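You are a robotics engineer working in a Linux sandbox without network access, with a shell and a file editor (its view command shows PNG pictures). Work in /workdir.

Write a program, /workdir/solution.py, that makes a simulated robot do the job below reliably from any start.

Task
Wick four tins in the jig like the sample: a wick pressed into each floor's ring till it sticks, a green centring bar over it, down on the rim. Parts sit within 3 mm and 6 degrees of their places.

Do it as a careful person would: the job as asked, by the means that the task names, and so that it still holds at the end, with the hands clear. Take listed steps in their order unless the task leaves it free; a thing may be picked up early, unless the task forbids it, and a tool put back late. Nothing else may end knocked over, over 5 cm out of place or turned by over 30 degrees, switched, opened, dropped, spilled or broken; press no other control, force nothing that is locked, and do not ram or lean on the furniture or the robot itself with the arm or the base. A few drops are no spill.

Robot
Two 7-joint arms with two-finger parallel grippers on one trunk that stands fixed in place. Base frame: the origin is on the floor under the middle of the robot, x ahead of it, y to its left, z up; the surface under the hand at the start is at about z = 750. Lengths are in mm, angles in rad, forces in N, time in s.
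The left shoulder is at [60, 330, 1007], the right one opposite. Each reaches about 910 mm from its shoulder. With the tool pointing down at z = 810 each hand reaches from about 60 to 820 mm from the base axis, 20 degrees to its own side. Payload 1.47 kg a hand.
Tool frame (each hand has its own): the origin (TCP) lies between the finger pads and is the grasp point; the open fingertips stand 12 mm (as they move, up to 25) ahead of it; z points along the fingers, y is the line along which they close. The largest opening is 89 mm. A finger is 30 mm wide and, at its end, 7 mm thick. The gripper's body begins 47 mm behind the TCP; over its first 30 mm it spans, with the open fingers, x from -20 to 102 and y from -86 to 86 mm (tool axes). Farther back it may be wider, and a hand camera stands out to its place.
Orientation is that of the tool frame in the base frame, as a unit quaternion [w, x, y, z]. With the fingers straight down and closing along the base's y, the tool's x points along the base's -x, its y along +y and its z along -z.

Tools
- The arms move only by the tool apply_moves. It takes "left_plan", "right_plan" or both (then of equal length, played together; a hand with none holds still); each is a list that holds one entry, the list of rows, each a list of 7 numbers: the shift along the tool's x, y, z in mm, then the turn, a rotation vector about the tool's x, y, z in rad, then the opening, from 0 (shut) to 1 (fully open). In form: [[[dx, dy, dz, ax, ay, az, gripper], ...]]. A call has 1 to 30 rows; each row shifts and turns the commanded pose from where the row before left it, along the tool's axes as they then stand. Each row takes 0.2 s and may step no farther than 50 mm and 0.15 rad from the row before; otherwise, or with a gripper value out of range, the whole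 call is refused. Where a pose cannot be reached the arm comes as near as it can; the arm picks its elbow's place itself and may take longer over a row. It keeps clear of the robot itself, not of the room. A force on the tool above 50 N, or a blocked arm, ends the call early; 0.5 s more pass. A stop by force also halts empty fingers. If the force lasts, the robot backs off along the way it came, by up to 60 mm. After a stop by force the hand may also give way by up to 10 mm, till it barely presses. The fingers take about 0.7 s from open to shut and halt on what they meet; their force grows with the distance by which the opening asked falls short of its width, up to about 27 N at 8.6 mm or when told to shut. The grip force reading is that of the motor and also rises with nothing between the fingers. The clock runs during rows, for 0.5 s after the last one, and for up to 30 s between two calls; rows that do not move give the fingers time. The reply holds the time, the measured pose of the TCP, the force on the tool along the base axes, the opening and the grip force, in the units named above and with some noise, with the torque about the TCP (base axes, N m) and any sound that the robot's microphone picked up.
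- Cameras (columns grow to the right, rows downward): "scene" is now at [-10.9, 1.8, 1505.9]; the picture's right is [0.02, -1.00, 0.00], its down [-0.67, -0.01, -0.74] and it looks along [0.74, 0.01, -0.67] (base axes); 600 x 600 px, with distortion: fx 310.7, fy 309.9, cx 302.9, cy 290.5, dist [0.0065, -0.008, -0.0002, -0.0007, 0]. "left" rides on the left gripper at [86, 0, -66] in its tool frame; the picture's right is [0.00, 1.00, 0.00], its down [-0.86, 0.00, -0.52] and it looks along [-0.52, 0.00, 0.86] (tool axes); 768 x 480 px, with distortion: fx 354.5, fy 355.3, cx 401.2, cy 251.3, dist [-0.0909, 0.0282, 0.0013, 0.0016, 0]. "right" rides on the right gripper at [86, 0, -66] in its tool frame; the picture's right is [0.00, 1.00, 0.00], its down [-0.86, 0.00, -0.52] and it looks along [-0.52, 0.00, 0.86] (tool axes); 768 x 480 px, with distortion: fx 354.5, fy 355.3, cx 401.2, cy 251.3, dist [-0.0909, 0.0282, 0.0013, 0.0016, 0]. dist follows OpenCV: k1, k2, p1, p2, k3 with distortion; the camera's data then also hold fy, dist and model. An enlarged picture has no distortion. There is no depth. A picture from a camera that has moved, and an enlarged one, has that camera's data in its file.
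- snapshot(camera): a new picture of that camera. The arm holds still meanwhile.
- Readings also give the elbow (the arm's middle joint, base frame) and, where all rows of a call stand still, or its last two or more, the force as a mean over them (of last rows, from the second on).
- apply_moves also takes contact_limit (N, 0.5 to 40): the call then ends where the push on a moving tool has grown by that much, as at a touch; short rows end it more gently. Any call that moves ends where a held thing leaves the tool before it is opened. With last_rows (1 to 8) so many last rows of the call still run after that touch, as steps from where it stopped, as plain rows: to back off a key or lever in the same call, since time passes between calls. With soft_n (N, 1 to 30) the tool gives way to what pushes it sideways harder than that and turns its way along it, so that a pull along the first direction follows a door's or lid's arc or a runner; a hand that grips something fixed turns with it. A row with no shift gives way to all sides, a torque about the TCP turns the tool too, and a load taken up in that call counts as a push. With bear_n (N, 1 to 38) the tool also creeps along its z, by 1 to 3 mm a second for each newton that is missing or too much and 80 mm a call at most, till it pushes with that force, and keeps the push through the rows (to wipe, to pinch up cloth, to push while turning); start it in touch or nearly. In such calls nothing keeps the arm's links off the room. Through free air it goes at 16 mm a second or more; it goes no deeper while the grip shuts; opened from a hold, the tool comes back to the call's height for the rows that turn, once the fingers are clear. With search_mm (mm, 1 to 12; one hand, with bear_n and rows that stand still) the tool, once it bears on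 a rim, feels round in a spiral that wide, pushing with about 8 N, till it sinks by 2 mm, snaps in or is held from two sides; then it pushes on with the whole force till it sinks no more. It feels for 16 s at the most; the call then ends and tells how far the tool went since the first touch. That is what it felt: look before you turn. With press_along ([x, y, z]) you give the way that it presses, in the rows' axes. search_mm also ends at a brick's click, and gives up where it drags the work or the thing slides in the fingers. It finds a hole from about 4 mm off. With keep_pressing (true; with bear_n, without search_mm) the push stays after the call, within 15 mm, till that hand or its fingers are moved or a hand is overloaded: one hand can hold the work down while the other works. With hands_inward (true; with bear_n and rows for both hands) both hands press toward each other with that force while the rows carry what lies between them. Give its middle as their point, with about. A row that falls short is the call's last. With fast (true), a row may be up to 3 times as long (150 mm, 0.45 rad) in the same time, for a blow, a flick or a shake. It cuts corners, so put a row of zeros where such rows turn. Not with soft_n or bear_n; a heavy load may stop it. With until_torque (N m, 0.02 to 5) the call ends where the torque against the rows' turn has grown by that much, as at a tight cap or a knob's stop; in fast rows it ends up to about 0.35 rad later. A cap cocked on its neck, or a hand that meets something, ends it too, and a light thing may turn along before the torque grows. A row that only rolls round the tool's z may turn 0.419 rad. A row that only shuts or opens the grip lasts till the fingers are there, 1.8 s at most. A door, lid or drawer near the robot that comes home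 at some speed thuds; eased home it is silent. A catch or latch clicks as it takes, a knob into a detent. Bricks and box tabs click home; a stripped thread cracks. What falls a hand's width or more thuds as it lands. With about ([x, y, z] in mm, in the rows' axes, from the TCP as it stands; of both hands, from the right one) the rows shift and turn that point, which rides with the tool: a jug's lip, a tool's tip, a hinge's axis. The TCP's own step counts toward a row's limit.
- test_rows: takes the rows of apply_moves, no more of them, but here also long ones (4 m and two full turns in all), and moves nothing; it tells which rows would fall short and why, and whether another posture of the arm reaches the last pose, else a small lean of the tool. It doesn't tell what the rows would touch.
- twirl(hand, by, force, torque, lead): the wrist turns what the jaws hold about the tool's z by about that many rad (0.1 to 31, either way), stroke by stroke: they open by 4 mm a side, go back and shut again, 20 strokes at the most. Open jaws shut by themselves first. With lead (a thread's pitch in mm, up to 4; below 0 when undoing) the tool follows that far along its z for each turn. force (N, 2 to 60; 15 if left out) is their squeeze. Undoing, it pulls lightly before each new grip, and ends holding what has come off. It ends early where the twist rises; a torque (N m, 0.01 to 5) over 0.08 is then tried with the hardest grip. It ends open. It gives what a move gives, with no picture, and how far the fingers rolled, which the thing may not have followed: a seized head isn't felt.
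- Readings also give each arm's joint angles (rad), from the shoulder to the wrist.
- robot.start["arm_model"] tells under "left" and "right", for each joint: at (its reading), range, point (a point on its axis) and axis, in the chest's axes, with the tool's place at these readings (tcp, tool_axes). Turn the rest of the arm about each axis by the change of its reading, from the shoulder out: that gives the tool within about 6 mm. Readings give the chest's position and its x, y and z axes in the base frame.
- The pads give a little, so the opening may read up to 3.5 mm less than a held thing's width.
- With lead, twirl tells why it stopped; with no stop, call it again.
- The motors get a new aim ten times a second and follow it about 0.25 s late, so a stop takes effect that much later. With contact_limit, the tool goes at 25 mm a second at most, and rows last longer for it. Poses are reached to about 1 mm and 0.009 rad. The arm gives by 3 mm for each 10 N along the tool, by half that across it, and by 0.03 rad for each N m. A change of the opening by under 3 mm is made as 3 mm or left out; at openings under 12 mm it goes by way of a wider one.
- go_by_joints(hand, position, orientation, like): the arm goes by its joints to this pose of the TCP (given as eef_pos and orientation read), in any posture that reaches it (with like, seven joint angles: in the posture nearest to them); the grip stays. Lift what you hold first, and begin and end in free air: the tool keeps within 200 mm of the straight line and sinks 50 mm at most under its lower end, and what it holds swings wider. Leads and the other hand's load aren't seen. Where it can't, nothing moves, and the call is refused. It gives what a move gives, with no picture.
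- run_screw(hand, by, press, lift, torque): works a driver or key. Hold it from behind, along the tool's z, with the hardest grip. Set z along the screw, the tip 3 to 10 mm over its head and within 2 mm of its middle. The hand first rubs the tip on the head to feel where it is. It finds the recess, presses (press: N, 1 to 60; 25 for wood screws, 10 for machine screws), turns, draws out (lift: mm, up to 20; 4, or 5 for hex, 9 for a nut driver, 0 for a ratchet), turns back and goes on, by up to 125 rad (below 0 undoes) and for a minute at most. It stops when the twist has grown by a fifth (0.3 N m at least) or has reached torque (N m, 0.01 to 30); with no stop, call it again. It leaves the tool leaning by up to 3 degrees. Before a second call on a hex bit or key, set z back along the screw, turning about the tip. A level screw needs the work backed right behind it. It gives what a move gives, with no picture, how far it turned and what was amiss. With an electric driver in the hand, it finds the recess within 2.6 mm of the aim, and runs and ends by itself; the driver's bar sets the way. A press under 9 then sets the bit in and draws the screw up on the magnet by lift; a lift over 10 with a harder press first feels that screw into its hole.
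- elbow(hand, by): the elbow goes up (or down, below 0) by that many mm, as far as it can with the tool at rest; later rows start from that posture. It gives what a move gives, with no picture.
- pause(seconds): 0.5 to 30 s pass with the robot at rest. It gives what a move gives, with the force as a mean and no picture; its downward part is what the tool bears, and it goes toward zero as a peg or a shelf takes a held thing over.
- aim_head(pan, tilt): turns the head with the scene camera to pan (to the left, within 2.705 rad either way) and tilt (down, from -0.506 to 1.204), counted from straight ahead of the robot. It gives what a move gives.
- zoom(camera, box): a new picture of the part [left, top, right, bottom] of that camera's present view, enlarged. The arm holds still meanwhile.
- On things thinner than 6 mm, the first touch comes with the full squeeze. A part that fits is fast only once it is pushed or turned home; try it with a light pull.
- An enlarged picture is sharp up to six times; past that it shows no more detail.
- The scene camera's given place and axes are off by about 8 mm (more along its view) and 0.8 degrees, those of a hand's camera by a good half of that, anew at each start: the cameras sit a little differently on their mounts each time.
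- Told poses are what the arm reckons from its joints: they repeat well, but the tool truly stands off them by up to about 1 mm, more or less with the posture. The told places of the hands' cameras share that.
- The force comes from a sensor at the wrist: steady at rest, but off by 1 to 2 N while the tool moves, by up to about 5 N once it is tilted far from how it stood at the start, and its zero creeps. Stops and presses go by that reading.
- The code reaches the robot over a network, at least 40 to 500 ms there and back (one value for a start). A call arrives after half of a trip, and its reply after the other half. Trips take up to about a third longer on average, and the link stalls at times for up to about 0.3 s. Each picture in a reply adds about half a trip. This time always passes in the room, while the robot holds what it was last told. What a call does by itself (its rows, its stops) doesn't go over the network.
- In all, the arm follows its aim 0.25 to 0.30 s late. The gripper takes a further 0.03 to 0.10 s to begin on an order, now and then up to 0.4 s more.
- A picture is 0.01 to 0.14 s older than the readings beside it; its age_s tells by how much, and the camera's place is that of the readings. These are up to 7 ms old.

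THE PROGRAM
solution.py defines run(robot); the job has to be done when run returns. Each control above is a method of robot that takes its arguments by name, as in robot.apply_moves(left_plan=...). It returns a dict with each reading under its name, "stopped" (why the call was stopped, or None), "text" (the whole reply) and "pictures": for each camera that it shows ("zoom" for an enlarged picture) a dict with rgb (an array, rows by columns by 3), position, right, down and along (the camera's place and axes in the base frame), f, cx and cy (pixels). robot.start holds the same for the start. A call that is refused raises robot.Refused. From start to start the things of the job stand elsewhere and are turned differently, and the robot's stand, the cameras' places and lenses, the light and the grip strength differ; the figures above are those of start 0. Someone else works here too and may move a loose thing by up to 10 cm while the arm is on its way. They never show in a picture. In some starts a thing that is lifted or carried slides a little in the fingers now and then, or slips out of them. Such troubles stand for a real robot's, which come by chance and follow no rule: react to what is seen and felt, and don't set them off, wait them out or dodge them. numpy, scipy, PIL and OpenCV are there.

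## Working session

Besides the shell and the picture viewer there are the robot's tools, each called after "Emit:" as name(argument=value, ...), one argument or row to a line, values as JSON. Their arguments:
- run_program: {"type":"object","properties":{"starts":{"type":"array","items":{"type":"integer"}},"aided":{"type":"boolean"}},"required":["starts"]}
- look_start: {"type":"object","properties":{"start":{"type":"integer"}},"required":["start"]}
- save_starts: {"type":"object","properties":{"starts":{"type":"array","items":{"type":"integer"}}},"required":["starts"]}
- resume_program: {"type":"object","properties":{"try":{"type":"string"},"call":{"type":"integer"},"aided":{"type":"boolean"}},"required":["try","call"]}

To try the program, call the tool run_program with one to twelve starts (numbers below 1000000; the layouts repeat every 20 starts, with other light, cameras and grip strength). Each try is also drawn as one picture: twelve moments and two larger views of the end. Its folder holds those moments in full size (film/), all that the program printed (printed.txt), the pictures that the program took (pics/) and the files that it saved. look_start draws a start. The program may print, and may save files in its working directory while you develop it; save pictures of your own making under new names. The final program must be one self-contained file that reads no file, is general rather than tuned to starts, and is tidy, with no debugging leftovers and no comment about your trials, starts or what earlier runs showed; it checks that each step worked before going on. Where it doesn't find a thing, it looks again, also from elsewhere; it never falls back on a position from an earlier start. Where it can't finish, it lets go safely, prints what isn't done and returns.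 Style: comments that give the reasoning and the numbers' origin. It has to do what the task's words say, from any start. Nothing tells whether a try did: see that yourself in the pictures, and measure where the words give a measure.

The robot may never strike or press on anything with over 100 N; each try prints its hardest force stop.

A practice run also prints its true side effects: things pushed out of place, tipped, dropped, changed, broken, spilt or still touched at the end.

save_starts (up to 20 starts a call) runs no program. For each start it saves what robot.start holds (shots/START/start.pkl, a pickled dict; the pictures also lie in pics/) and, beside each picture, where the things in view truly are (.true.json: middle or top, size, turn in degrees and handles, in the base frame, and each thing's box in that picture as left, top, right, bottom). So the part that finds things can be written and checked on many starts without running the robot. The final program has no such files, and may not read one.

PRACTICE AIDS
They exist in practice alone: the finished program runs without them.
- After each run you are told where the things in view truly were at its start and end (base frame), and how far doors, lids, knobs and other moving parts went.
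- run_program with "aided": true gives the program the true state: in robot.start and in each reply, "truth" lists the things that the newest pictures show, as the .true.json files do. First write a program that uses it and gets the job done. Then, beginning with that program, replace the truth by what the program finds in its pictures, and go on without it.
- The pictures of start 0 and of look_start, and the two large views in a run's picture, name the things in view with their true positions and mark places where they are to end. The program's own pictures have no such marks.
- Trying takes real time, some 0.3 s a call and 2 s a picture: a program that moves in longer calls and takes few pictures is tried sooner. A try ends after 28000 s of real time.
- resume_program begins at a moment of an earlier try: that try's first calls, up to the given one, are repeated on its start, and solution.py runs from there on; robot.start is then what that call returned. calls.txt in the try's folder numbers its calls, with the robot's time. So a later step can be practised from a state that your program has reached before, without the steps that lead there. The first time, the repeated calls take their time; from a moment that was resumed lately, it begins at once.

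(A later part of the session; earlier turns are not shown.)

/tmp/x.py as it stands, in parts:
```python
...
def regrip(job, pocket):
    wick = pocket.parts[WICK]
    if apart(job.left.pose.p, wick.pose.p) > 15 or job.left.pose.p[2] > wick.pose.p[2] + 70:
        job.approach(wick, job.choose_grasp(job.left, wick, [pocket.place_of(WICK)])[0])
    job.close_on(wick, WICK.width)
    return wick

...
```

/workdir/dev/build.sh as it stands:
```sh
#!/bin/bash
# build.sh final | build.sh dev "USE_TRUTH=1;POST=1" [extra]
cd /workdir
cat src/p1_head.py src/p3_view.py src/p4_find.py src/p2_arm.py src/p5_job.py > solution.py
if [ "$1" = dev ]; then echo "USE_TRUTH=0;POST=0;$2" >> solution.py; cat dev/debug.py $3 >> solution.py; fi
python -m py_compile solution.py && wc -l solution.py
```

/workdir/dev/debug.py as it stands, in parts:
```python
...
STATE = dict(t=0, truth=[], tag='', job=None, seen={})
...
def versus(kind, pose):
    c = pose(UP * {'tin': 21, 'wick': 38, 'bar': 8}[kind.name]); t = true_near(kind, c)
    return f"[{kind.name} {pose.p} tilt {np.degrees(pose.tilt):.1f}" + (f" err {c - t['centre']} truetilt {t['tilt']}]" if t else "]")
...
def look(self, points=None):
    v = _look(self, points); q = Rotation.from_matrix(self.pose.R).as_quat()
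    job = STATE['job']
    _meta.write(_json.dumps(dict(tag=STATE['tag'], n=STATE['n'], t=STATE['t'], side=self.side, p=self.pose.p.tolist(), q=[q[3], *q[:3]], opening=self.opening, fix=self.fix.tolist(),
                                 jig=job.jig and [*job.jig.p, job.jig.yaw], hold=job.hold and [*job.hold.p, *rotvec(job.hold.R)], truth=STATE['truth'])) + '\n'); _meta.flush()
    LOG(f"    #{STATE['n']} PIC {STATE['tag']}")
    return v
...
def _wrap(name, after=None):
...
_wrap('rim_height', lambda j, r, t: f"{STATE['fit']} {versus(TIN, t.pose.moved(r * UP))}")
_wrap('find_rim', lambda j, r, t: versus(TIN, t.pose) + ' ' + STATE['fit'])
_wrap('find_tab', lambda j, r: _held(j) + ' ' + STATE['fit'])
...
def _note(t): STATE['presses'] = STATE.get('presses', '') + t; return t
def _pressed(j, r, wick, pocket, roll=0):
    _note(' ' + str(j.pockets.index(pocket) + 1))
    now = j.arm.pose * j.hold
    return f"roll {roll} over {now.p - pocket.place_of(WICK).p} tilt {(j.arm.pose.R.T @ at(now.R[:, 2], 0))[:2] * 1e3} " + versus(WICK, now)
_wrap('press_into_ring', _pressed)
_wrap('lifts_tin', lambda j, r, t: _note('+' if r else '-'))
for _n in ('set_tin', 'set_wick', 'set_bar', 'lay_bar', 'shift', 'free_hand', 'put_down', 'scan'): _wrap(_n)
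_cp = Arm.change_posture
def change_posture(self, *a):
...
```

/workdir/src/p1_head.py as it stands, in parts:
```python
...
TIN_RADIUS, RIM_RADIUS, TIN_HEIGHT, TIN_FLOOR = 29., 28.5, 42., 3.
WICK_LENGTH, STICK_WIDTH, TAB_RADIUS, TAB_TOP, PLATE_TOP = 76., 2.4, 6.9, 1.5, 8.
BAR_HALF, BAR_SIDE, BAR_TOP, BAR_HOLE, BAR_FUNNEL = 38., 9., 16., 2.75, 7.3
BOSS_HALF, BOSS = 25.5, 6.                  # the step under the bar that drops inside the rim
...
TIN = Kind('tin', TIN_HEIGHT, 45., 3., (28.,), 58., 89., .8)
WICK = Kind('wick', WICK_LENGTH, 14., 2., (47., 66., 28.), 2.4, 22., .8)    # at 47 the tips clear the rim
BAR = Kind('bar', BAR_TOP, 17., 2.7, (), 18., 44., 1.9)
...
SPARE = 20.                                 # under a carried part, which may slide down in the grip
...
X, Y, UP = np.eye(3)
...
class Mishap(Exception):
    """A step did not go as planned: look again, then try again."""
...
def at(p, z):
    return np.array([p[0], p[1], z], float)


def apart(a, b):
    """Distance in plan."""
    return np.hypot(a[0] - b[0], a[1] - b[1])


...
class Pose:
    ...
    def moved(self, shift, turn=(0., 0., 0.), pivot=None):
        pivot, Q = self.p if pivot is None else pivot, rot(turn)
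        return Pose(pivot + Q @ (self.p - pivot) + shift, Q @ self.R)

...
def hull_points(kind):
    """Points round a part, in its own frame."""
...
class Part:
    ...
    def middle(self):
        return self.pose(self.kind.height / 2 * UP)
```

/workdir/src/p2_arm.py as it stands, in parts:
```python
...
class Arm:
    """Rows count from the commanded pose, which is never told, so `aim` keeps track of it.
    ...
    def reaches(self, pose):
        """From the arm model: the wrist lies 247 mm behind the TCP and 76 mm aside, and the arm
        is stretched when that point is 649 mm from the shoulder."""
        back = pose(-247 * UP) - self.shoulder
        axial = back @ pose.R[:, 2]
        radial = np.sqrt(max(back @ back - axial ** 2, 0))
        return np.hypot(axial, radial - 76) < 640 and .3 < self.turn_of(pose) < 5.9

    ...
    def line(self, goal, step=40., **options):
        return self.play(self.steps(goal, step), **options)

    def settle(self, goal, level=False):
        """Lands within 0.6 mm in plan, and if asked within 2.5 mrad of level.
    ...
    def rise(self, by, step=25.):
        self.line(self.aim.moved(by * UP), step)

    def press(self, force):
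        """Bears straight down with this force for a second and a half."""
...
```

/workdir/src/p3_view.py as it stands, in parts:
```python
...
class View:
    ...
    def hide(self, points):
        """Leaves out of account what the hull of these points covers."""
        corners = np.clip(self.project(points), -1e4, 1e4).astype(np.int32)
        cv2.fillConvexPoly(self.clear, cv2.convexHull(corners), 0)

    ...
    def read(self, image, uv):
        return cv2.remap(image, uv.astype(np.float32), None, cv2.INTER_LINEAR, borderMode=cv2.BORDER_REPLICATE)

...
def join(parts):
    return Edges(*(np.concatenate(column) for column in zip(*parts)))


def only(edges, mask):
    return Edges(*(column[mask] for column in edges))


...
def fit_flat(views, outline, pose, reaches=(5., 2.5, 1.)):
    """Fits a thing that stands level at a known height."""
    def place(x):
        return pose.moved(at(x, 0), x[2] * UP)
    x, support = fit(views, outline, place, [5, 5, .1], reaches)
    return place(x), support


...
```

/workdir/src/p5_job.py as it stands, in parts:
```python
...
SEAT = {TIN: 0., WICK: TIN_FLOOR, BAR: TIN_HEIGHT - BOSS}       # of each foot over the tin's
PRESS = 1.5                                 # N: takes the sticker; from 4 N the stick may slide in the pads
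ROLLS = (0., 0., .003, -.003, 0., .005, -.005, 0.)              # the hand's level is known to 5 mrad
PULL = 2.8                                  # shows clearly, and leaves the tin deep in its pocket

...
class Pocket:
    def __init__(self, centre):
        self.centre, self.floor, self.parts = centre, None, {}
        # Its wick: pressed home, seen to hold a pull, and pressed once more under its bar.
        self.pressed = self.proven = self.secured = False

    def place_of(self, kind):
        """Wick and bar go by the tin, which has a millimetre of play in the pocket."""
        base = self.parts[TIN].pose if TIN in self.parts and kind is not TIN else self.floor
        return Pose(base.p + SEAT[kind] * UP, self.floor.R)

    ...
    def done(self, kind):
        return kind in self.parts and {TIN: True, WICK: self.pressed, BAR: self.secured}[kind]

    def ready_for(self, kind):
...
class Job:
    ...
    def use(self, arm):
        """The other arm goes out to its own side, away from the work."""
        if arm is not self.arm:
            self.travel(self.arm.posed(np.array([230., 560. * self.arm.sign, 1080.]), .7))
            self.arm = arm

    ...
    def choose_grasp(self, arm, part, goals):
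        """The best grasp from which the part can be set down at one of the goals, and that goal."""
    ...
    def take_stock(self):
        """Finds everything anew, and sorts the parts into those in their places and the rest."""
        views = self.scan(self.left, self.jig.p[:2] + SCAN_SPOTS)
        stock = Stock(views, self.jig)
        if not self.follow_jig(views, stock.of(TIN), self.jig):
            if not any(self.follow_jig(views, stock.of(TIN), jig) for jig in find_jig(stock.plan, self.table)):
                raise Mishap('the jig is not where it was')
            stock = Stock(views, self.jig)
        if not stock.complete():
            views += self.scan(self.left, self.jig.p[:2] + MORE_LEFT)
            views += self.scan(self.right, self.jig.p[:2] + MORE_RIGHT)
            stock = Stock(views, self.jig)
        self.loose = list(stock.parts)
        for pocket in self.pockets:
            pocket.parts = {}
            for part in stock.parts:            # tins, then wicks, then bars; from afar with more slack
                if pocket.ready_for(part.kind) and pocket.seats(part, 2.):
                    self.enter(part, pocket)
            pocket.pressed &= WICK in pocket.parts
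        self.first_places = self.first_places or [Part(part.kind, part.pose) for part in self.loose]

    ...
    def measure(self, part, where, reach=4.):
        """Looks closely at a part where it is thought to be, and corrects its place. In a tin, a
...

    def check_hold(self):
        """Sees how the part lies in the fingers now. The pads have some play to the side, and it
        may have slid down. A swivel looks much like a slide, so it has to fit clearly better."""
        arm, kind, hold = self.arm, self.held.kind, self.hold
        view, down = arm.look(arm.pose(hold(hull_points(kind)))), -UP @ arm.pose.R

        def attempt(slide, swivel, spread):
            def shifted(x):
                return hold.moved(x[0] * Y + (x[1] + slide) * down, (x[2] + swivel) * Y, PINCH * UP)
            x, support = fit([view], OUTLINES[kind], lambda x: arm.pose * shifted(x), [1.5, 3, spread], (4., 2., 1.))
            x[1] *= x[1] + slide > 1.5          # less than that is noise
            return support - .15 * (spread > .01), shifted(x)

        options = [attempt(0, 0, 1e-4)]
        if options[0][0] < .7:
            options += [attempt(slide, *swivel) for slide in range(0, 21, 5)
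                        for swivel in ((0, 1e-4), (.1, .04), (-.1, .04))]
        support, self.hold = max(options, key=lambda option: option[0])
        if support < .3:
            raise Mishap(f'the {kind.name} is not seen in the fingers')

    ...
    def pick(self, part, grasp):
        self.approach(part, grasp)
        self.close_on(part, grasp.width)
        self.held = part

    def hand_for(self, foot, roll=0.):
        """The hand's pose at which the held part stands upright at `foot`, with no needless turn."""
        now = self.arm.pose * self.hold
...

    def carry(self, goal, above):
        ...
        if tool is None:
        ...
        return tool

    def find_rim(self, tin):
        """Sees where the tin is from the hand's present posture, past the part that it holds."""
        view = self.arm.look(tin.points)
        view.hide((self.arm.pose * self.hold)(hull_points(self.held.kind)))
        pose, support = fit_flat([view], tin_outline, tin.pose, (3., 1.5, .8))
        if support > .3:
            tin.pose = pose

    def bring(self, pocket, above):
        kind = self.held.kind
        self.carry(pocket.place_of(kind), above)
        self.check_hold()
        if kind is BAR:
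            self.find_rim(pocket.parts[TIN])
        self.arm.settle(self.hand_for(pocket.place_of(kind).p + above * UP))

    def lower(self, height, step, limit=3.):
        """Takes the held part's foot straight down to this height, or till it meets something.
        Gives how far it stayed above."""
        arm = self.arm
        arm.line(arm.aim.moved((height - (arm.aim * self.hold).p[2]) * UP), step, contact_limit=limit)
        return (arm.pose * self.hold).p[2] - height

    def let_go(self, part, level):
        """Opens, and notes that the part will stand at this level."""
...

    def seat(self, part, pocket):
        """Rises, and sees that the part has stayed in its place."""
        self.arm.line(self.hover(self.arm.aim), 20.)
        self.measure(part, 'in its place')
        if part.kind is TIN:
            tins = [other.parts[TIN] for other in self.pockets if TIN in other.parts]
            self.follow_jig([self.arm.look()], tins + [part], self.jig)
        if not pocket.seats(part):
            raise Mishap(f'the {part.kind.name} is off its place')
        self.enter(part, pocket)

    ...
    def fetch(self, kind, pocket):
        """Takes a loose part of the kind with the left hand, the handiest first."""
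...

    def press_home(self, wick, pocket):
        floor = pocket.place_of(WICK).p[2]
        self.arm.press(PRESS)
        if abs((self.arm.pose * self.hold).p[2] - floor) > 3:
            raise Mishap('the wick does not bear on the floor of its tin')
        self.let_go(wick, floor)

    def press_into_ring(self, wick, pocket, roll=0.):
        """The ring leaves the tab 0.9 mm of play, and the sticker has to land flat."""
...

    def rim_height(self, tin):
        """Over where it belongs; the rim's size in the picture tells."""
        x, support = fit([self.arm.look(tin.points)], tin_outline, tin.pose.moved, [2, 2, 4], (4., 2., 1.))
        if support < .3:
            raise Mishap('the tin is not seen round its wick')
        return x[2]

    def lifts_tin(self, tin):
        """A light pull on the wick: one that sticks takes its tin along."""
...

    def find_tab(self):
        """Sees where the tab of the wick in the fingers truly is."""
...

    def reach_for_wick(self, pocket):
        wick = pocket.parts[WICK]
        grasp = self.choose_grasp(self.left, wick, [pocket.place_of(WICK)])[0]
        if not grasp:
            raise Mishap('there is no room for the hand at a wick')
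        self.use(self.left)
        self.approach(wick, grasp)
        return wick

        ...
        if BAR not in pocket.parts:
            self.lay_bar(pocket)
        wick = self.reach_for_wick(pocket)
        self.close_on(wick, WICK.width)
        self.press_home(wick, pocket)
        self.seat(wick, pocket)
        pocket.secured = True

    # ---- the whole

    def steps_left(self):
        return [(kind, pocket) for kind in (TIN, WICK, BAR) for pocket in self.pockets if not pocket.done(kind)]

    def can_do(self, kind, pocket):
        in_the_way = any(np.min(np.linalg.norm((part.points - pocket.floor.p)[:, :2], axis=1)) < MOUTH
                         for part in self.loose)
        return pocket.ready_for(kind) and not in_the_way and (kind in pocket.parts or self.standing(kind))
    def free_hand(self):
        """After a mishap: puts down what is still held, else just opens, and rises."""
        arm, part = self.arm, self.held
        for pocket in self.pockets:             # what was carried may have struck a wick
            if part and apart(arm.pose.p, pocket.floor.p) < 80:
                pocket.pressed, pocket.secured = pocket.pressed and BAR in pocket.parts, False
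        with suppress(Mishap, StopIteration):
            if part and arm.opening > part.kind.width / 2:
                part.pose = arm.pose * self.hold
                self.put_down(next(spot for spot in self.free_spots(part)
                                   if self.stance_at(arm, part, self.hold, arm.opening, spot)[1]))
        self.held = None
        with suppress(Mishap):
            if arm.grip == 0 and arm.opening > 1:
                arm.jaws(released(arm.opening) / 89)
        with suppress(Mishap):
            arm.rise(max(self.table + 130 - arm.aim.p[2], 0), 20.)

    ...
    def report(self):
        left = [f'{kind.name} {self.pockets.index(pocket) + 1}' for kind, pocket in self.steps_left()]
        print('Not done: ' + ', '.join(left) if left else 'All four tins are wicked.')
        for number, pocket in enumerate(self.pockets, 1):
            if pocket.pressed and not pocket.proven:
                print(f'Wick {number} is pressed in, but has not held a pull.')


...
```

Emit:
run_program(
  starts=[3,8],
  aided=true,
)

```text
start 3: the program ran to its end; ended at 616 s after 500 calls; force stops 0; side effects: none; picture: runs/047_start3/film.png
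truly, at the start (base frame, mm): wicking jig middle [547.0, 176.0, 761.0], turned -171.0 degrees; candle tin middle [445.0, 450.0, 771.0], turned 117.0 degrees; tabbed wick middle [641.0, -16.0, 796.0], turned -101.0 degrees; centring bar middle [491.0, -153.0, 758.0], turned 164.0 degrees; candle tin middle [542.0, 371.0, 771.0], turned 81.0 degrees; tabbed wick middle [634.0, -54.0, 796.0], turned -101.0 degrees; centring bar middle [498.0, 8.0, 758.0], turned -31.0 degrees; candle tin middle [642.0, 371.0, 771.0], turned -83.0 degrees; tabbed wick middle [626.0, -91.0, 796.0], turned -101.0 degrees; centring bar middle [531.0, -80.0, 758.0], turned 127.0 degrees; candle tin middle [472.0, 561.0, 771.0], turned -47.0 degrees; tabbed wick middle [619.0, -128.0, 796.0], turned -101.0 degrees; centring bar middle [448.0, -79.0, 758.0], turned -85.0 degrees; wick plate middle [627.0, -72.0, 754.0], turned -101.0 degrees
truly, at the end (base frame, mm): wicking jig middle [544.0, 178.0, 761.0], turned -170.0 degrees; candle tin middle [488.0, 217.0, 783.0], turned 84.0 degrees; tabbed wick middle [598.0, 249.0, 800.0], turned -122.0 degrees; centring bar middle [491.0, -153.0, 758.0], turned 164.0 degrees; candle tin middle [582.0, 232.0, 783.0], turned 71.0 degrees; tabbed wick middle [506.0, 230.0, 800.0], turned -131.0 degrees; centring bar middle [498.0, 8.0, 758.0], turned -31.0 degrees; candle tin middle [599.0, 139.0, 783.0], turned -37.0 degrees; tabbed wick middle [616.0, 154.0, 800.0], turned -136.0 degrees; centring bar middle [531.0, -80.0, 758.0], turned 127.0 degrees; candle tin middle [504.0, 123.0, 783.0], turned -100.0 degrees; tabbed wick middle [521.0, 138.0, 800.0], turned -80.0 degrees; centring bar middle [448.0, -79.0, 758.0], turned -85.0 degrees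; wick plate middle [625.0, -71.0, 754.0], turned -101.0 degrees; sample board middle [777.0, 237.0, 793.0], turned -86.0 degrees; metal sheet middle [829.0, -88.0, 751.0], turned -93.0 degrees
truly, parts that move: spray button slides from 0 (shut) to 4 (open) mm: -0 at the start, -0 to -0 on the way, -0 at the end
 P A+ TS 1(1.7:w1t0) Tx
 D+ TS 2(1.8:w2t0) Tx
 P A+ TS 1(1.7:w1t0) Tx
 D+ TS 1(1.7:w2t0) Tx

start 8: the program ran to its end; ended at 772 s after 476 calls; force stops 0; side effects: none; picture: runs/047_start8/film.png
truly, at the start (base frame, mm): wicking jig middle [515.0, 140.0, 761.0], turned -90.0 degrees; candle tin middle [451.0, 335.0, 771.0], turned -80.0 degrees; tabbed wick middle [540.0, -62.0, 796.0], turned -86.0 degrees; centring bar middle [363.0, 99.0, 758.0], turned -92.0 degrees; candle tin middle [378.0, 424.0, 771.0], turned 66.0 degrees; tabbed wick middle [542.0, -100.0, 796.0], turned -86.0 degrees; centring bar middle [456.0, -44.0, 758.0], turned 77.0 degrees; candle tin middle [483.0, 466.0, 771.0], turned -9.0 degrees; tabbed wick middle [545.0, -138.0, 796.0], turned -86.0 degrees; centring bar middle [368.0, -83.0, 758.0], turned -66.0 degrees; candle tin middle [365.0, 229.0, 771.0], turned 23.0 degrees; tabbed wick middle [548.0, -176.0, 796.0], turned -86.0 degrees; centring bar middle [462.0, -198.0, 758.0], turned -71.0 degrees; wick plate middle [541.0, -119.0, 754.0], turned -86.0 degrees; metal sheet middle [729.0, -138.0, 751.0], turned -93.0 degrees; candle jar middle [789.0, -51.0, 798.0], turned -20.0 degrees
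truly, at the end (base frame, mm): wicking jig middle [515.0, 138.0, 761.0], turned -90.0 degrees; candle tin middle [467.0, 185.0, 783.0], turned -99.0 degrees; tabbed wick middle [581.0, 197.0, 800.0], turned -129.0 degrees; centring bar middle [363.0, 99.0, 758.0], turned -92.0 degrees; candle tin middle [562.0, 90.0, 783.0], turned 23.0 degrees; tabbed wick middle [488.0, 195.0, 800.0], turned -140.0 degrees; centring bar middle [456.0, -44.0, 758.0], turned 77.0 degrees; candle tin middle [467.0, 90.0, 783.0], turned -52.0 degrees; tabbed wick middle [584.0, 96.0, 800.0], turned -149.0 degrees; centring bar middle [368.0, -83.0, 758.0], turned -66.0 degrees; candle tin middle [561.0, 186.0, 783.0], turned 24.0 degrees; tabbed wick middle [490.0, 93.0, 800.0], turned -68.0 degrees; centring bar middle [462.0, -198.0, 758.0], turned -71.0 degrees; wick plate middle [542.0, -120.0, 754.0], turned -86.0 degrees; sample board middle [695.0, 156.0, 793.0], turned -88.0 degrees; candle jar middle [789.0, -51.0, 798.0], turned -20.0 degrees
 P A+ TS 1(2.9:w1t0) Tx
 D+ TS 2(4.2:w2t0) Tx
 P A+ TS 1(2.9:w1t0) Tx
 D+ TS 1(2.9:w1t0) Tx
```

```bash
cd /workdir; cat > dev/t15.py <<'E'
import re,sys,numpy as np
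np.set_printoptions(precision=1,suppress=True)
for run in sys.argv[1:]:
    L=open(f'/workdir/runs/{run}/log.txt').read().split('STEP ')[1:]
    for blk in L:
        if blk[0]!='b' or 'find_rim' not in blk: continue
        b=blk.split('find_rim (')[1:] ; b=' '.join(b).split('lay_bar (')[0]
        rows=[(np.array(eval(m[2])),np.array(eval(m[3])),float(m[4]),'contact' in m[0]) for m in re.finditer(r'n=(\d+) at=(\[.*?\]) F=(\[.*?\]) op=([\d.]+).*',b)]
        k=[i for i,r in enumerate(rows) if r[3]]
        r0=rows[k[0]-1]
        print(run[-7:],' '.join(f"({r[0][0]-r0[0][0]:.1f},{r[0][1]-r0[0][1]:.1f},{r[0][2]-r0[0][2]:.0f})"+('' if np.linalg.norm(r[1]-r0[1])<.9 else str(r[1]-r0[1])) for r in rows[k[0]:k[-1]+2]))
E
python dev/t15.py 044_start14 044_start8 045_start1 045_start3 045_start7; cat src/p3_view.py
```

```text
# ------------------------------------------------------------------------- measuring by edges

# Colours are handled as logarithms, so that a step across an edge does not depend on the light:
# brightness, red over blue (table and wood against metal), green over the other two.
LIGHT, WARM, LIME = np.eye(3)
ANY = np.full(3, np.nan)                    # an edge of whatever colours
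PAIR = np.zeros(3)                          # two such edges, a wick's stick apart

Edges = namedtuple('Edges', 'points out along cue')     # cue: what rises outward across the edge


class View:
    """A hand camera's picture. `fix` corrects the camera's seat: shift and turn, in tool axes."""

    def __init__(self, picture, tool, opening, fix):
        self.told, self.tool, self.rims = picture, tool, []
        smooth = cv2.GaussianBlur(picture['rgb'].astype(np.float32), (0, 0), .7)
        r, g, b = np.log(smooth + 12).transpose(2, 0, 1)        # 12 keeps the darks' grain small
        self.colour = np.dstack([(r + g + b) / 3, r - b, 2 * g - r - b])
        self.clear = np.zeros(r.shape, np.uint8)
        self.clear[2:-2, 2:-2] = 1
        self.correct(fix)
        margin = 1. if np.any(fix) else 5.
        for box in finger_boxes(opening):
            self.hide(tool(box + margin * np.sign(box - box.mean(0))))

    def correct(self, fix):
        told, R = self.told, self.tool.R
        self.origin = np.asarray(told['position']) + R @ fix[:3]
        self.axes = np.array([told['right'], told['down'], told['along']]) @ rot(R @ fix[3:]).T

    def hide(self, points):
        """Leaves out of account what the hull of these points covers."""
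        corners = np.clip(self.project(points), -1e4, 1e4).astype(np.int32)
        cv2.fillConvexPoly(self.clear, cv2.convexHull(corners), 0)

    def project(self, points):
        told = self.told
        q = (points - self.origin) @ self.axes.T
        depth = np.maximum(q[..., 2], 1.)
        x, y = q[..., 0] / depth, q[..., 1] / depth
        if told.get('dist') is not None:
            k1, k2, p1, p2, k3 = told['dist']
            r2 = np.minimum(x * x + y * y, 2.5)         # the lens model ends with the picture
            k = 1 + r2 * (k1 + r2 * (k2 + r2 * k3))
            x, y = (x * k + 2 * p1 * x * y + p2 * (r2 + 2 * x * x),
                    y * k + p1 * (r2 + 2 * y * y) + 2 * p2 * x * y)
        return np.stack([told['f'] * x + told['cx'], told.get('fy', told['f']) * y + told['cy']], -1)

    def rays(self, uv):
        told = self.told
        lens = np.array([[told['f'], 0, told['cx']], [0, told.get('fy', told['f']), told['cy']], [0, 0, 1]])
        flat = cv2.undistortPoints(uv[:, None].astype(float), lens, np.array(told['dist'], float))[:, 0]
        return np.c_[flat, np.ones(len(uv))] @ self.axes

    @cached_property
    def lines(self):
        """Thin cream lines: per pixel a vector of their contrast, at twice their angle."""
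        total = 0
        for angle in np.arange(8) * np.pi / 8:
            left, right = (self.colour - cv2.warpAffine(self.colour, np.c_[np.eye(2), 3 * heading(angle + side)[:2]],
                                                        self.clear.shape[::-1], borderMode=cv2.BORDER_REPLICATE)
                           for side in (np.pi / 2, -np.pi / 2))
            total += np.sqrt(np.maximum(np.sum(left * right, 2), 0))[..., None] * heading(2 * angle)[:2] / 2
        light, warm, lime = self.colour.transpose(2, 0, 1)
        cream = (light > 4.5) & (np.abs(warm - .4) < .36) & (np.abs(lime - .25) < .35)
        return cv2.GaussianBlur((total * cream[..., None]).astype(np.float32), (0, 0), .8)

    def read(self, image, uv):
        return cv2.remap(image, uv.astype(np.float32), None, cv2.INTER_LINEAR, borderMode=cv2.BORDER_REPLICATE)

    def pixels(self, uv):
        """Colours at a 2-D array of picture positions, and whether each is in sight."""
        return self.read(self.colour, uv), self.read(self.clear, uv) > 0

    def sample(self, points):
        return self.pixels(self.project(points))

    def behind_wall(self, points):
        """Whether the line of sight crosses the wall of one of the upright tins in `rims`."""
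        hidden, sight = np.zeros(points.shape[:-1], bool), self.origin - points
        for rim in self.rims:
            low = (points - rim)[..., :2]
            way = sight[..., :2] * np.maximum(rim[2] - points[..., 2:], 0) / sight[..., 2:]
            share = np.clip(-np.sum(low * way, -1) / (np.sum(way * way, -1) + 1e-9), 0, 1)[..., None]
            ends, nearest = np.linalg.norm([low, low + way], axis=-1), np.linalg.norm(low + share * way, axis=-1)
            hidden |= (nearest < RIM_RADIUS) & (ends.max(0) > RIM_RADIUS)
        return hidden

    def pixel_size(self, points):
        return np.maximum((points - self.origin) @ self.axes[2], 40.) / self.told['f']


def circle(centre, radius, cue, n=60):
    out = np.array([heading(a) for a in np.arange(n) * 2 * np.pi / n])
    return Edges(centre + radius * out, out, np.cross(UP, out), np.tile(cue, (n, 1)))


def straight(middle, out, along, spots, cue):
    return Edges(middle + np.outer(spots, along), *(np.tile(v, (len(spots), 1)) for v in (out, along, cue)))


def join(parts):
    return Edges(*(np.concatenate(column) for column in zip(*parts)))


def only(edges, mask):
    return Edges(*(column[mask] for column in edges))


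def facing(edges, eye):
    """Per edge point, the slope by which the eye lies outward of it."""
    sight = eye - edges.points
    return np.sum(sight * edges.out, 1) / np.maximum(sight[:, 2], 1.)


# Each outline gives a part's visible edges in its own frame, for an eye in that frame.

def pocket_centres():
    return np.array([[x, y, 0.] for x, y in product((1, -1), repeat=2)]) * POCKET_PITCH / 2


def jig_outline(eye, mouths=True):
    """The jig's frame is in the middle of its top. Only edges that face away are crisp."""
    parts = []
    for k, centre in enumerate(pocket_centres()):
        out, along = heading(k * np.pi / 2), heading((k + 1) * np.pi / 2)
        side = straight(out * JIG_HALF, out, along, np.linspace(-72, 72, 24), -LIME)
        bore, mouth = circle(centre - CHAMFER * UP, BORE, LIGHT, 48), circle(centre, MOUTH, LIGHT, 48)
        parts += [only(side, facing(side, eye) < 0), only(bore, facing(bore, eye) < .7),
                  only(mouth, (facing(mouth, eye) < .3) & mouths)]
    return join(parts)


def tin_outline(eye):
    return circle(TIN_HEIGHT * UP, RIM_RADIUS, WARM, 90)


def shaft_outline(eye, start=52.):
    """The stick's sides from `start` up. Over 52 mm neither a tin nor a bar hides them."""
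    return straight(0 * UP, unit(np.cross(UP, eye)), UP, np.linspace(start, WICK_LENGTH - 4, 30), PAIR)


def stick_outline(eye, start=52.):
    near, side = unit(at(eye, 0)), unit(np.cross(UP, eye))
    tip = straight(WICK_LENGTH * UP - STICK_WIDTH / 2 * near, UP - near, side, np.linspace(-.5, .5, 12), ANY)
    return join([shaft_outline(eye, start), tip])


def wick_outline(eye):
    """The tab's near side is left out: there its thickness shows as a second edge."""
    tab = circle(TAB_TOP * UP, TAB_RADIUS, ANY)
    return join([only(tab, tab.out @ unit(at(eye, 0)) < .4), stick_outline(eye, 12.)])


def bar_outline(eye):
    """The silhouette, clear of its round corners, and the hole or the funnel that is in sight."""
    blur = .002 * np.linalg.norm(eye)           # what is dark shows smaller by most of a pixel
    cue = LIME if unit(eye)[2] > .87 else LIGHT         # within 30 degrees one sees through the hole
    holes = circle(BAR_TOP * UP, BAR_HOLE - blur, cue, 48), circle(0 * UP, BAR_FUNNEL - blur, LIGHT, 48)
    parts = [hole for hole, way in zip(holes, (UP, -UP)) if unit(eye) @ way > .5]
    half = np.array([BAR_HALF, BAR_SIDE, (BAR_TOP - BOSS) / 2])
    for k, s, t in product((0, 1), (1, -1), (1, -1)):
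        a, b, along = s * (Y, X)[k], t * UP, (X, Y)[k]
        centre = (BAR_TOP + BOSS) / 2 * UP + (half - .3 - blur * (t < 0)) * (a + b)     # .3: chamfer
        if ((eye - centre) @ a > 0) != ((eye - centre) @ b > 0):
            edge = straight(centre, a + b, along, np.arange(4 - half[k], half[k] - 3.9, (2.5, 1)[k]), -LIME)
            past_boss = np.abs(edge.points[:, 0]) - BOSS_HALF
            edge.points[(past_boss < 0) & (t < 0), 2] -= BOSS
            parts.append(only(edge, np.abs(past_boss) > 2))
    return join(parts)


OUTLINES = {TIN: tin_outline, WICK: wick_outline, BAR: bar_outline}


def find_edges(view, pose, edges, reach):
    """Seeks the strongest colour step within `reach` mm across each edge point."""
    points = pose(edges.points)
    uv = view.project(points)
    tangent = unit(view.project(pose(edges.points + .1 * edges.along)) - uv)
    normal = np.stack([tangent[:, 1], -tangent[:, 0]], 1)
    normal *= np.sign(np.sum(normal * (view.project(pose(edges.points + .1 * edges.out)) - uv), 1))[:, None]
    size = view.pixel_size(points)[:, None]
    n, stick = int(np.clip(reach / size.mean(), 2, 80)) + 1, np.round(STICK_WIDTH / size).astype(int)
    offsets = np.arange(-2 * n - stick.max() - 4, 2 * n + stick.max() + 5) / 2      # in pixels
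    spots = uv[:, None] + offsets[:, None] * normal[:, None]
    clear = view.pixels(spots)[1]
    profile = np.mean([view.pixels(spots + k * tangent[:, None])[0] for k in (-1.5, 0, 1.5)], 0)
    slope = 2 * ndimage.gaussian_filter1d(profile, 1.6, axis=1, order=1)
    rise, steep = np.einsum('ijk,ik->ij', slope, edges.cue), np.linalg.norm(slope, axis=2)
    left, right = (np.take_along_axis(steep, (np.arange(len(offsets)) + k) % len(offsets), 1) for k in (-stick, stick))
    rise = np.where(edges.cue.any(1)[:, None], np.where(np.isnan(rise), steep, rise), np.sqrt(left * right))
    rise *= ndimage.minimum_filter1d(clear, 5, axis=1)
    peak = rise * (rise >= ndimage.maximum_filter1d(rise, 3, axis=1)) * (np.abs(offsets) <= n)
    best = np.clip(np.argmax(peak * (1 - .5 * (offsets / (n + 2)) ** 2), 1), 1, len(offsets) - 2)
    rows = np.arange(len(points))
    a, b, c = (rise[rows, best + k] for k in (-1, 0, 1))
    shift = offsets[best] + np.clip(.25 * (a - c) / np.minimum(a - 2 * b + c, -1e-9), -.5, .5)
    seen = clear[:, len(offsets) // 2] & ~view.behind_wall(points)
    weight = np.clip(peak[rows, best] / .04 - .25, 0, 1) * seen     # grain stays under 0.01 a pixel
    return uv + shift[:, None] * normal, normal * size, weight, seen


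def fit(views, outline, place, spread, reaches):
    """Moves place(x) till the outline lies on the pictures' edges, seeking in ever narrower bands.

    `spread` says how far each unknown may be expected to be from zero. Gives x and the share of
    the outline in sight that found an edge.
    """
    spread = np.asarray(spread, float)
    x = np.zeros(len(spread))
    for reach in reaches:
        pose = place(x)
        edges = [outline(pose.inverse()(view.origin)) for view in views]
        found = [find_edges(view, pose, e, reach) for view, e in zip(views, edges)]
        weight, seen = (np.concatenate([f[k] for f in found]) for k in (2, 3))

        def gaps(x):
            pose = place(x)
            return np.concatenate([np.sum((view.project(pose(e.points)) - f[0]) * f[1], 1)
                                   for view, e, f in zip(views, edges, found)])

        scale = max(reach / 5, .15)
        for widen in (3, 2, 1, 1, 1, 1):        # Gauss-Newton, false edges weighed down by degrees
            gap = gaps(x)
            J = np.stack([(gaps(x + d) - gap) * 1e3 for d in np.diag(spread * 1e-3)], 1)
            w = weight / (1 + (gap / (scale * widen)) ** 2) / (4 * scale) ** 2
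            x = x - spread * np.linalg.solve(J.T @ (J * w[:, None]) + np.eye(len(x)),
                                             J.T @ (w * gap) + x / spread)
    pixel = np.mean([np.linalg.norm(f[1][0]) for f in found])
    tolerance = max(.35, 1.2 * pixel) + .6 * (len(views) > 1)   # the arm's postures disagree a little
    return x, np.sum(weight * (np.abs(gaps(x)) < tolerance)) / max(seen.sum(), .4 * len(seen))


def fit_flat(views, outline, pose, reaches=(5., 2.5, 1.)):
    """Fits a thing that stands level at a known height."""
    def place(x):
        return pose.moved(at(x, 0), x[2] * UP)
    x, support = fit(views, outline, place, [5, 5, .1], reaches)
    return place(x), support


def fit_free(views, outline, pose, reaches=(5., 2.5, 1.)):
    def place(x):
        return pose.moved(x[:3], x[3:])
    x, support = fit(views, outline, place, [5, 5, 5, .15, .15, .15], reaches)
    return place(x), support


def calibrate(views, jig, doubt):
    """Fits the jig and the camera's seat together, to views taken with the hand turned all round.

    The seat is off by some 5 mm and half a degree. The faint mouths of the pockets join in only
    at the end, lest they be taken for the bores next to them.
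    """
    fix = np.zeros(6)
    for mouths, reaches in ((False, (12., 8., 5., 3.)), (True, (1.5, 1., .7))):
        def place(x):
            for view in views:
                view.correct(fix + x[4:])
            return jig.moved(x[:3], x[3] * UP)
        x, support = fit(views, lambda eye: jig_outline(eye, mouths), place,
                         [doubt, doubt, doubt / 3, doubt / 200, 5, 5, 5, .01, .01, .01], reaches)
        jig, fix = place(x), fix + x[4:]
    return jig, fix, support

Traceback (most recent call last):
  File "/workdir/dev/t15.py", line 10, in <module>
    r0=rows[k[0]-1]
            ~^^^
IndexError: list index out of range
```

```bash
cd /workdir; cat > dev/t15.py <<'E'
import re,sys,numpy as np
np.set_printoptions(precision=1,suppress=True)
for run in sys.argv[1:]:
    L=open(f'/workdir/runs/{run}/log.txt').read().split('STEP ')[1:]
    for blk in L:
        if blk[0]!='b' or 'check_hold' not in blk: continue
        b=blk.split('check_hold (')[-1].split('lay_bar (')[0]
        rows=[(np.array(eval(m[2])),np.array(eval(m[3])),float(m[4]),'contact' in m[0]) for m in re.finditer(r'n=(\d+) at=(\[.*?\]) F=(\[.*?\]) op=([\d.]+).*',b)]
        k=[i for i,r in enumerate(rows) if r[3]]
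        if not k or k[0]==0: continue
        r0=rows[k[0]-1]
        print(run[-7:],' '.join(f"({r[0][0]-r0[0][0]:.1f},{r[0][1]-r0[0][1]:.1f},{r[0][2]-r0[0][2]:.0f})"+('' if np.linalg.norm(r[1]-r0[1])<.9 else str(r[1]-r0[1])) for r in rows[k[0]:k[-1]+2]))
E
python dev/t15.py 044_start14 044_start8 045_start1 045_start3 045_start7; cat dev/data.py | head -40
```

```text
start14 (0.1,0.1,-38) (0.2,0.3,-54) (0.1,0.5,-57) (0.3,-0.5,-53) (0.3,-0.6,-63)[0.1 0.3 1.8] (0.1,-0.5,-64)
start14 (-0.1,-0.7,-38) (0.4,-0.9,-54) (0.3,-0.6,-54) (0.3,-0.2,-63) (0.3,-0.2,-63)
start14 (-0.8,0.2,-39) (-0.6,0.1,-55) (0.4,0.5,-54) (0.1,0.2,-64) (0.1,0.2,-64)
_start8 (0.3,0.6,-39) (-0.5,0.0,-55) (-0.2,0.2,-54) (0.5,0.3,-64) (0.4,0.7,-64)
_start8 (-0.3,0.1,-39) (0.1,-0.1,-55) (0.1,0.8,-54) (0.1,0.9,-58)[0.4 0.4 0.9] (-0.4,-0.3,-55) (-0.2,-0.2,-64) (-0.1,-0.2,-64)
_start8 (-0.2,0.3,-39) (-0.4,0.1,-54) (-0.5,0.2,-63)[ 0.2 -0.3  1.5] (-0.6,0.1,-63)
_start8 (-0.3,0.4,-39) (-0.2,-0.1,-54) (0.0,0.1,-54) (0.0,0.3,-54) (0.6,0.7,-62)[-0.8  0.7  1.3] (0.1,0.5,-64)
_start1 (-0.2,-0.7,-39) (0.0,-0.7,-54) (-1.3,0.3,-55) (-0.3,0.3,-55) (0.2,0.0,-62) (-0.8,-0.2,-62)
_start1 (-0.3,0.5,-39) (-0.2,0.6,-55) (0.3,0.5,-63) (0.3,0.5,-64)
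_start3 (-0.6,0.5,-39) (0.2,0.1,-55) (-0.1,1.3,-55) (0.1,1.1,-55) (0.4,1.3,-64) (0.4,1.4,-65)
_start3 (-0.3,0.0,-38) (-0.1,0.1,-55) (0.9,0.6,-54) (0.5,0.4,-63)[-0.1 -0.3  2. ] (0.5,0.1,-64)
_start3 (0.2,0.0,-38) (-0.2,-0.3,-54) (0.0,1.2,-54) (0.2,0.8,-63) (0.1,0.8,-63)
_start7 (0.0,0.1,-39) (0.6,0.2,-55) (0.6,0.2,-54) (0.1,1.3,-54) (0.5,-0.1,-54) (0.4,0.2,-54) (0.3,0.5,-57)[-0.5  0.4  1.1] (0.2,-0.7,-54) (-0.2,-0.8,-63) (-0.2,-0.9,-63)
_start7 (0.1,0.6,-38) (-0.1,0.3,-55) (0.1,0.1,-62) (0.0,0.1,-62)
_start7 (0.6,-0.3,-39) (0.3,-0.4,-55) (0.2,-0.1,-54) (0.6,0.3,-64)[-0.7  0.1  0.7] (0.6,0.3,-64)
import json,glob,sys,numpy as np,cv2
from scipy.spatial.transform import Rotation
def load(path):
    d=json.load(open(path+'.json'))
    for k in ('position','right','down','along','dist'):
        if k in d: d[k]=np.array(d[k],float)
    d['rgb']=cv2.imread(path+'.png')[:,:,::-1].copy()
    return d
def records(run):
    fs=sorted([f[:-4] for f in glob.glob(f'/workdir/runs/{run}/pics/*.png') if not f.split('/')[-1].startswith('000') and 'scene' not in f],key=lambda f:int(f.split('/')[-1].split('_')[0]))
    ms=[json.loads(l) for l in open(f'/workdir/runs/{run}/meta.jsonl')]
    it=iter(fs)
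    for m in ms:
        w,x,y,z=m['q']; m['R']=Rotation.from_quat([x,y,z,w]).as_matrix(); m['p']=np.array(m['p'])
        for f in it:
            if np.linalg.norm(np.array(json.load(open(f+'.json'))['position'])-m['p']-m['R']@[86,0,-66])<12: m['file']=f; break
    return [m for m in ms if 'file' in m]
def near(m,name,p):
    l=[t for t in m['truth'] if t['name']==name]
    return min(l,key=lambda t:np.hypot(t['centre'][0]-p[0],t['centre'][1]-p[1])) if l else None
def draw(view,outline=None,found=None,k=1):
    im=np.ascontiguousarray(view.rgb[:,:,::-1]).copy()
    if k!=1: im=cv2.resize(im,None,fx=k,fy=k,interpolation=cv2.INTER_CUBIC)
    cs,_=cv2.findContours(cv2.resize(1-view.clear,None,fx=k,fy=k,interpolation=0),cv2.RETR_LIST,cv2.CHAIN_APPROX_NONE); cv2.drawContours(im,cs,-1,(255,128,0),1)
    if outline is not None:
        for u in view.project(outline[0]): cv2.circle(im,tuple(np.clip((u+.5)*k-.5,-1e4,1e4).round().astype(int)),1,(0,255,0),-1)
    if found is not None:
        for u,w in zip(found[0],found[2]):
            if w>.2: cv2.circle(im,tuple(((u+.5)*k-.5).round().astype(int)),1,(255,0,255),-1)
    return im
def sheet(ims,n,name='a',w=None):
    w=w or min(768,1728//n); h=int(w*ims[0].shape[0]/ims[0].shape[1])
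    ims=[cv2.resize(i,(w,h),interpolation=cv2.INTER_AREA) for i in ims]; ims+=[ims[0]*0]*(-len(ims)%n)
    cv2.imwrite(f'/workdir/pics/{name}.png',np.vstack([np.hstack(ims[i:i+n]) for i in range(0,len(ims),n)]))
```

```bash
cd /workdir; cp -r src dev/src_ctx7; python - <<'E'
s=open('/workdir/src/p5_job.py').read()
def rep(a,b,n=1):
    global s
    assert s.count(a)>=1,(a,s.count(a))
    if n==1: assert s.count(a)==1,(a,s.count(a))
    s=s.replace(a,b)
def cut(a,b,new):
    global s
    i=s.index(a); j=s.index(b,i); s=s[:i]+new+s[j:]
rep("""ROLLS = (0., 0., .003, -.003, 0., .005, -.005, 0.)              # the hand's level is known to 5 mrad
""","""# The hand's roll in one press after another: its level is known to 5 mrad only.
ROLLS = (0., 0., .003, -.003, 0., .005, -.005, 0., 0., .003, -.003, 0.)
""")
rep("""        # Its wick: pressed home, seen to hold a pull, and pressed once more under its bar.
        self.pressed = self.proven = self.secured = False
""","""        self.stuck = False                  # its wick has held a pull, and nothing has touched it since
        self.presses = 0                    # since it last held one
""")
rep("""        return kind in self.parts and {TIN: True, WICK: self.pressed, BAR: self.secured}[kind]
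""","""        return kind in self.parts and (kind is not WICK or self.stuck or self.presses >= len(ROLLS))
""")
rep("pocket.pressed &= WICK in pocket.parts","pocket.stuck &= WICK in pocket.parts")
cut("    def find_rim(self, tin):","    def lower(self","""    def bring(self, pocket, above):
        place = pocket.place_of(self.held.kind)
        self.carry(place, above)
        if self.held.kind is BAR:
            self.locate_wick(pocket, pocket.parts[WICK])
        self.check_hold()
        self.arm.settle(self.hand_for(pocket.place_of(self.held.kind).p + above * UP))

""")
rep("""    def check_hold(self):""","""    def locate_wick(self, pocket, wick):
        \"\"\"Finds a tin and the stick in it from two sides, far enough out to see past a held bar.\"\"\"
        arm, tin, views = self.arm, pocket.parts[TIN], []
        poses = [arm.aim.moved(aside * arm.aim.R[:, 1]) for aside in (28, -28, 66, -66)]
        for pose in sorted(poses, key=lambda pose: not arm.reaches(pose))[:2]:
            arm.line(pose, 20.)
            views.append(arm.look(np.concatenate([tin.points, wick.points])))
            if self.held:
                views[-1].hide((arm.pose * self.hold)(hull_points(self.held.kind)))
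        for part, outline in ((tin, tin_outline), (wick, shaft_outline)):
            pose, support = fit_flat(views, outline, pocket.place_of(part.kind), (4., 2.5, 1.5, .8))
            if support < .3:
                raise Mishap(f'the {part.kind.name} is not in its place')
            part.pose = pose

    def check_hold(self):""")
rep("""        self.measure(part, 'in its place')
        if part.kind is TIN:""","""        if part.kind is WICK:
            self.locate_wick(pocket, part)
        else:
            self.measure(part, 'in its place')
        if part.kind is TIN:""")
cut("    def press_home(self","    def rim_height(self","""    def press_into_ring(self, pocket):
        \"\"\"The ring leaves the tab 0.9 mm of play, and the sticker has to land flat.\"\"\"
        self.measure(pocket.parts[TIN], 'in its pocket')
        place, roll = pocket.place_of(WICK).p, ROLLS[pocket.presses % len(ROLLS)]
        if self.lower(place[2] + 4, 2.5) > 2.5:
            raise Mishap('the wick meets something in its tin')
        self.arm.settle(self.hand_for(place + 2 * UP, roll), level=True)
        self.arm.press(PRESS)
        pocket.presses += 1
        if abs((self.arm.pose * self.hold).p[2] - place[2]) > 3:
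            raise Mishap('the wick does not bear on the floor of its tin')

""")
cut("    def reach_for_wick(self","    # ---- the whole","""    def regrip(self, pocket):
        wick = pocket.parts[WICK]
        grasp = self.choose_grasp(self.left, wick, [pocket.place_of(WICK)])[0]
        if not grasp:
            raise Mishap('there is no room for the hand at a wick')
        self.use(self.left)
        self.pick(wick, grasp)
        return wick

    def set_wick(self, pocket):
        \"\"\"The sticker peels off at the least push on the stick. So a wick that holds the pull is
        let go with its tin hanging free, and is not touched again. After four presses in vain it
        is left standing, to be gripped afresh in the next round.\"\"\"
        tin = pocket.parts[TIN]
        if WICK in pocket.parts:
            wick = self.regrip(pocket)
        else:
            wick = self.fetch(WICK, pocket)
            self.bring(pocket, TIN_HEIGHT - TIN_FLOOR + SPARE)
            self.press_into_ring(pocket)
        while not (stuck := self.lifts_tin(tin)):
            self.arm.rise(10, 4.)
            self.find_tab()
            self.press_into_ring(pocket)
            if pocket.presses % 4 == 0:
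                break
        self.let_go(wick, pocket.place_of(WICK).p[2])
        self.seat(wick, pocket)
        pocket.stuck, pocket.presses = stuck, 0 if stuck else pocket.presses

    def thread(self, stick, foot, step):
        \"\"\"Takes the held bar to this place over or round the stick. Tells whether it met something.\"\"\"
        touched = self.arm.line(self.hand_for(foot), step, contact_limit=3.)
        hole = (self.arm.pose * self.hold)(BAR_TOP * UP)
        if hole[2] < stick[2] + WICK_LENGTH + BAR_TOP - BOSS and apart(hole, stick) > BAR_HOLE - STICK_WIDTH / 2:
            raise Mishap('the bar has brushed its wick')
        return touched

    def set_bar(self, pocket):
        \"\"\"The hole leaves the stick 1.5 mm of play and must not touch it. The bar comes down in
        short moves, as each landing steers the next.\"\"\"
        bar, seat = self.fetch(BAR, pocket), pocket.place_of(BAR).p[2]
        tip = TIN_FLOOR + WICK_LENGTH - SEAT[BAR]
        self.bring(pocket, tip + SPARE)
        stick, along = pocket.parts[WICK].pose.p, (self.arm.pose * self.hold).R[:, 0]
        for above in (tip + 15, tip + 10, tip + 5, tip, tip - 10, tip - 22, BOSS + 3):
            if self.thread(stick, at(stick, seat + above), 3.):
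                raise Mishap('the bar does not go over its wick')
        # The boss has a millimetre of play along the bar, so it has to go toward the tin's middle.
        off = (pocket.parts[TIN].pose.p - stick) @ along
        for shift in np.clip([off / 2, off, off + .6, off - .6, off], -.9, .9):
            self.thread(stick, at(stick + shift * along, seat - 1), 1.2)
            if (self.arm.pose * self.hold).p[2] < seat + 3.5:
                break
            self.thread(stick, at(stick, seat + BOSS + 4), 3.)
        else:
            raise Mishap('the bar does not go down on the rim')
        self.let_go(bar, seat)
        self.seat(bar, pocket)

""")
rep("""                pocket.pressed, pocket.secured = pocket.pressed and BAR in pocket.parts, False
""","""                pocket.stuck = False
""")
rep("if pocket.pressed and not pocket.proven:","if pocket.done(WICK) and not pocket.stuck:")
open('/workdir/src/p5_job.py','w').write(s)

s=open('/workdir/dev/debug.py').read()
rep("_wrap('find_rim', lambda j, r, t: versus(TIN, t.pose) + ' ' + STATE['fit'])","_wrap('locate_wick', lambda j, r, k, w: versus(TIN, k.parts[TIN].pose) + versus(WICK, w.pose) + f\" off {np.round(w.pose.p - k.parts[TIN].pose.p, 2)[:2].tolist()} \" + STATE['fit'])\n_wrap('thread', lambda j, r, s, f, st: f\"{r} {(j.arm.pose.R.T @ at((j.arm.pose * j.hold)(BAR_TOP * UP) - s, 0))[:2]} z {(j.arm.pose * j.hold).p[2] - s[2] - 33:.1f}\")")
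rep("def _pressed(j, r, wick, pocket, roll=0):","def _pressed(j, r, pocket):")
rep('f"roll {roll} over','f"F {j.arm.force} over')
rep("'set_bar', 'lay_bar', ","")
rep("_cp = Arm.change_posture","""def _laid(j, r, pocket):
    arm, bar, wick = j.arm, pocket.parts[BAR], pocket.parts[WICK]
    before = wick.pose.p; views = []; middle = arm.aim
    for a in (25, -25):
        arm.line(middle.moved(a * middle.R[:, 1] * arm.reaches(middle.moved(a * middle.R[:, 1]))), 20.); views.append(arm.look(np.concatenate([bar.points, wick.points])))
    b, sb = fit_flat(views, bar_outline, bar.pose, (2., 1., .7)); w, sw = fit_flat(views, shaft_outline, wick.pose, (2.5, 1., .7)); t, st = fit_flat(views, tin_outline, pocket.parts[TIN].pose, (2.5, 1., .7))
    f = lambda v: np.round((middle.R.T @ at(v, 0))[:2], 1).tolist()
    return f"FINAL hole-stick {f(b.p - w.p)} hole-tin {f(b.p - t.p)} stick moved {f(w.p - before)} sup {sb:.1f} {sw:.1f} {st:.1f}"
_wrap('set_bar', lambda *a: _laid(*a) if POST else '')
_cp = Arm.change_posture""")
open('/workdir/dev/debug.py','w').write(s)
E
dev/build.sh dev "POST=1"
```

```text
1618 solution.py
```

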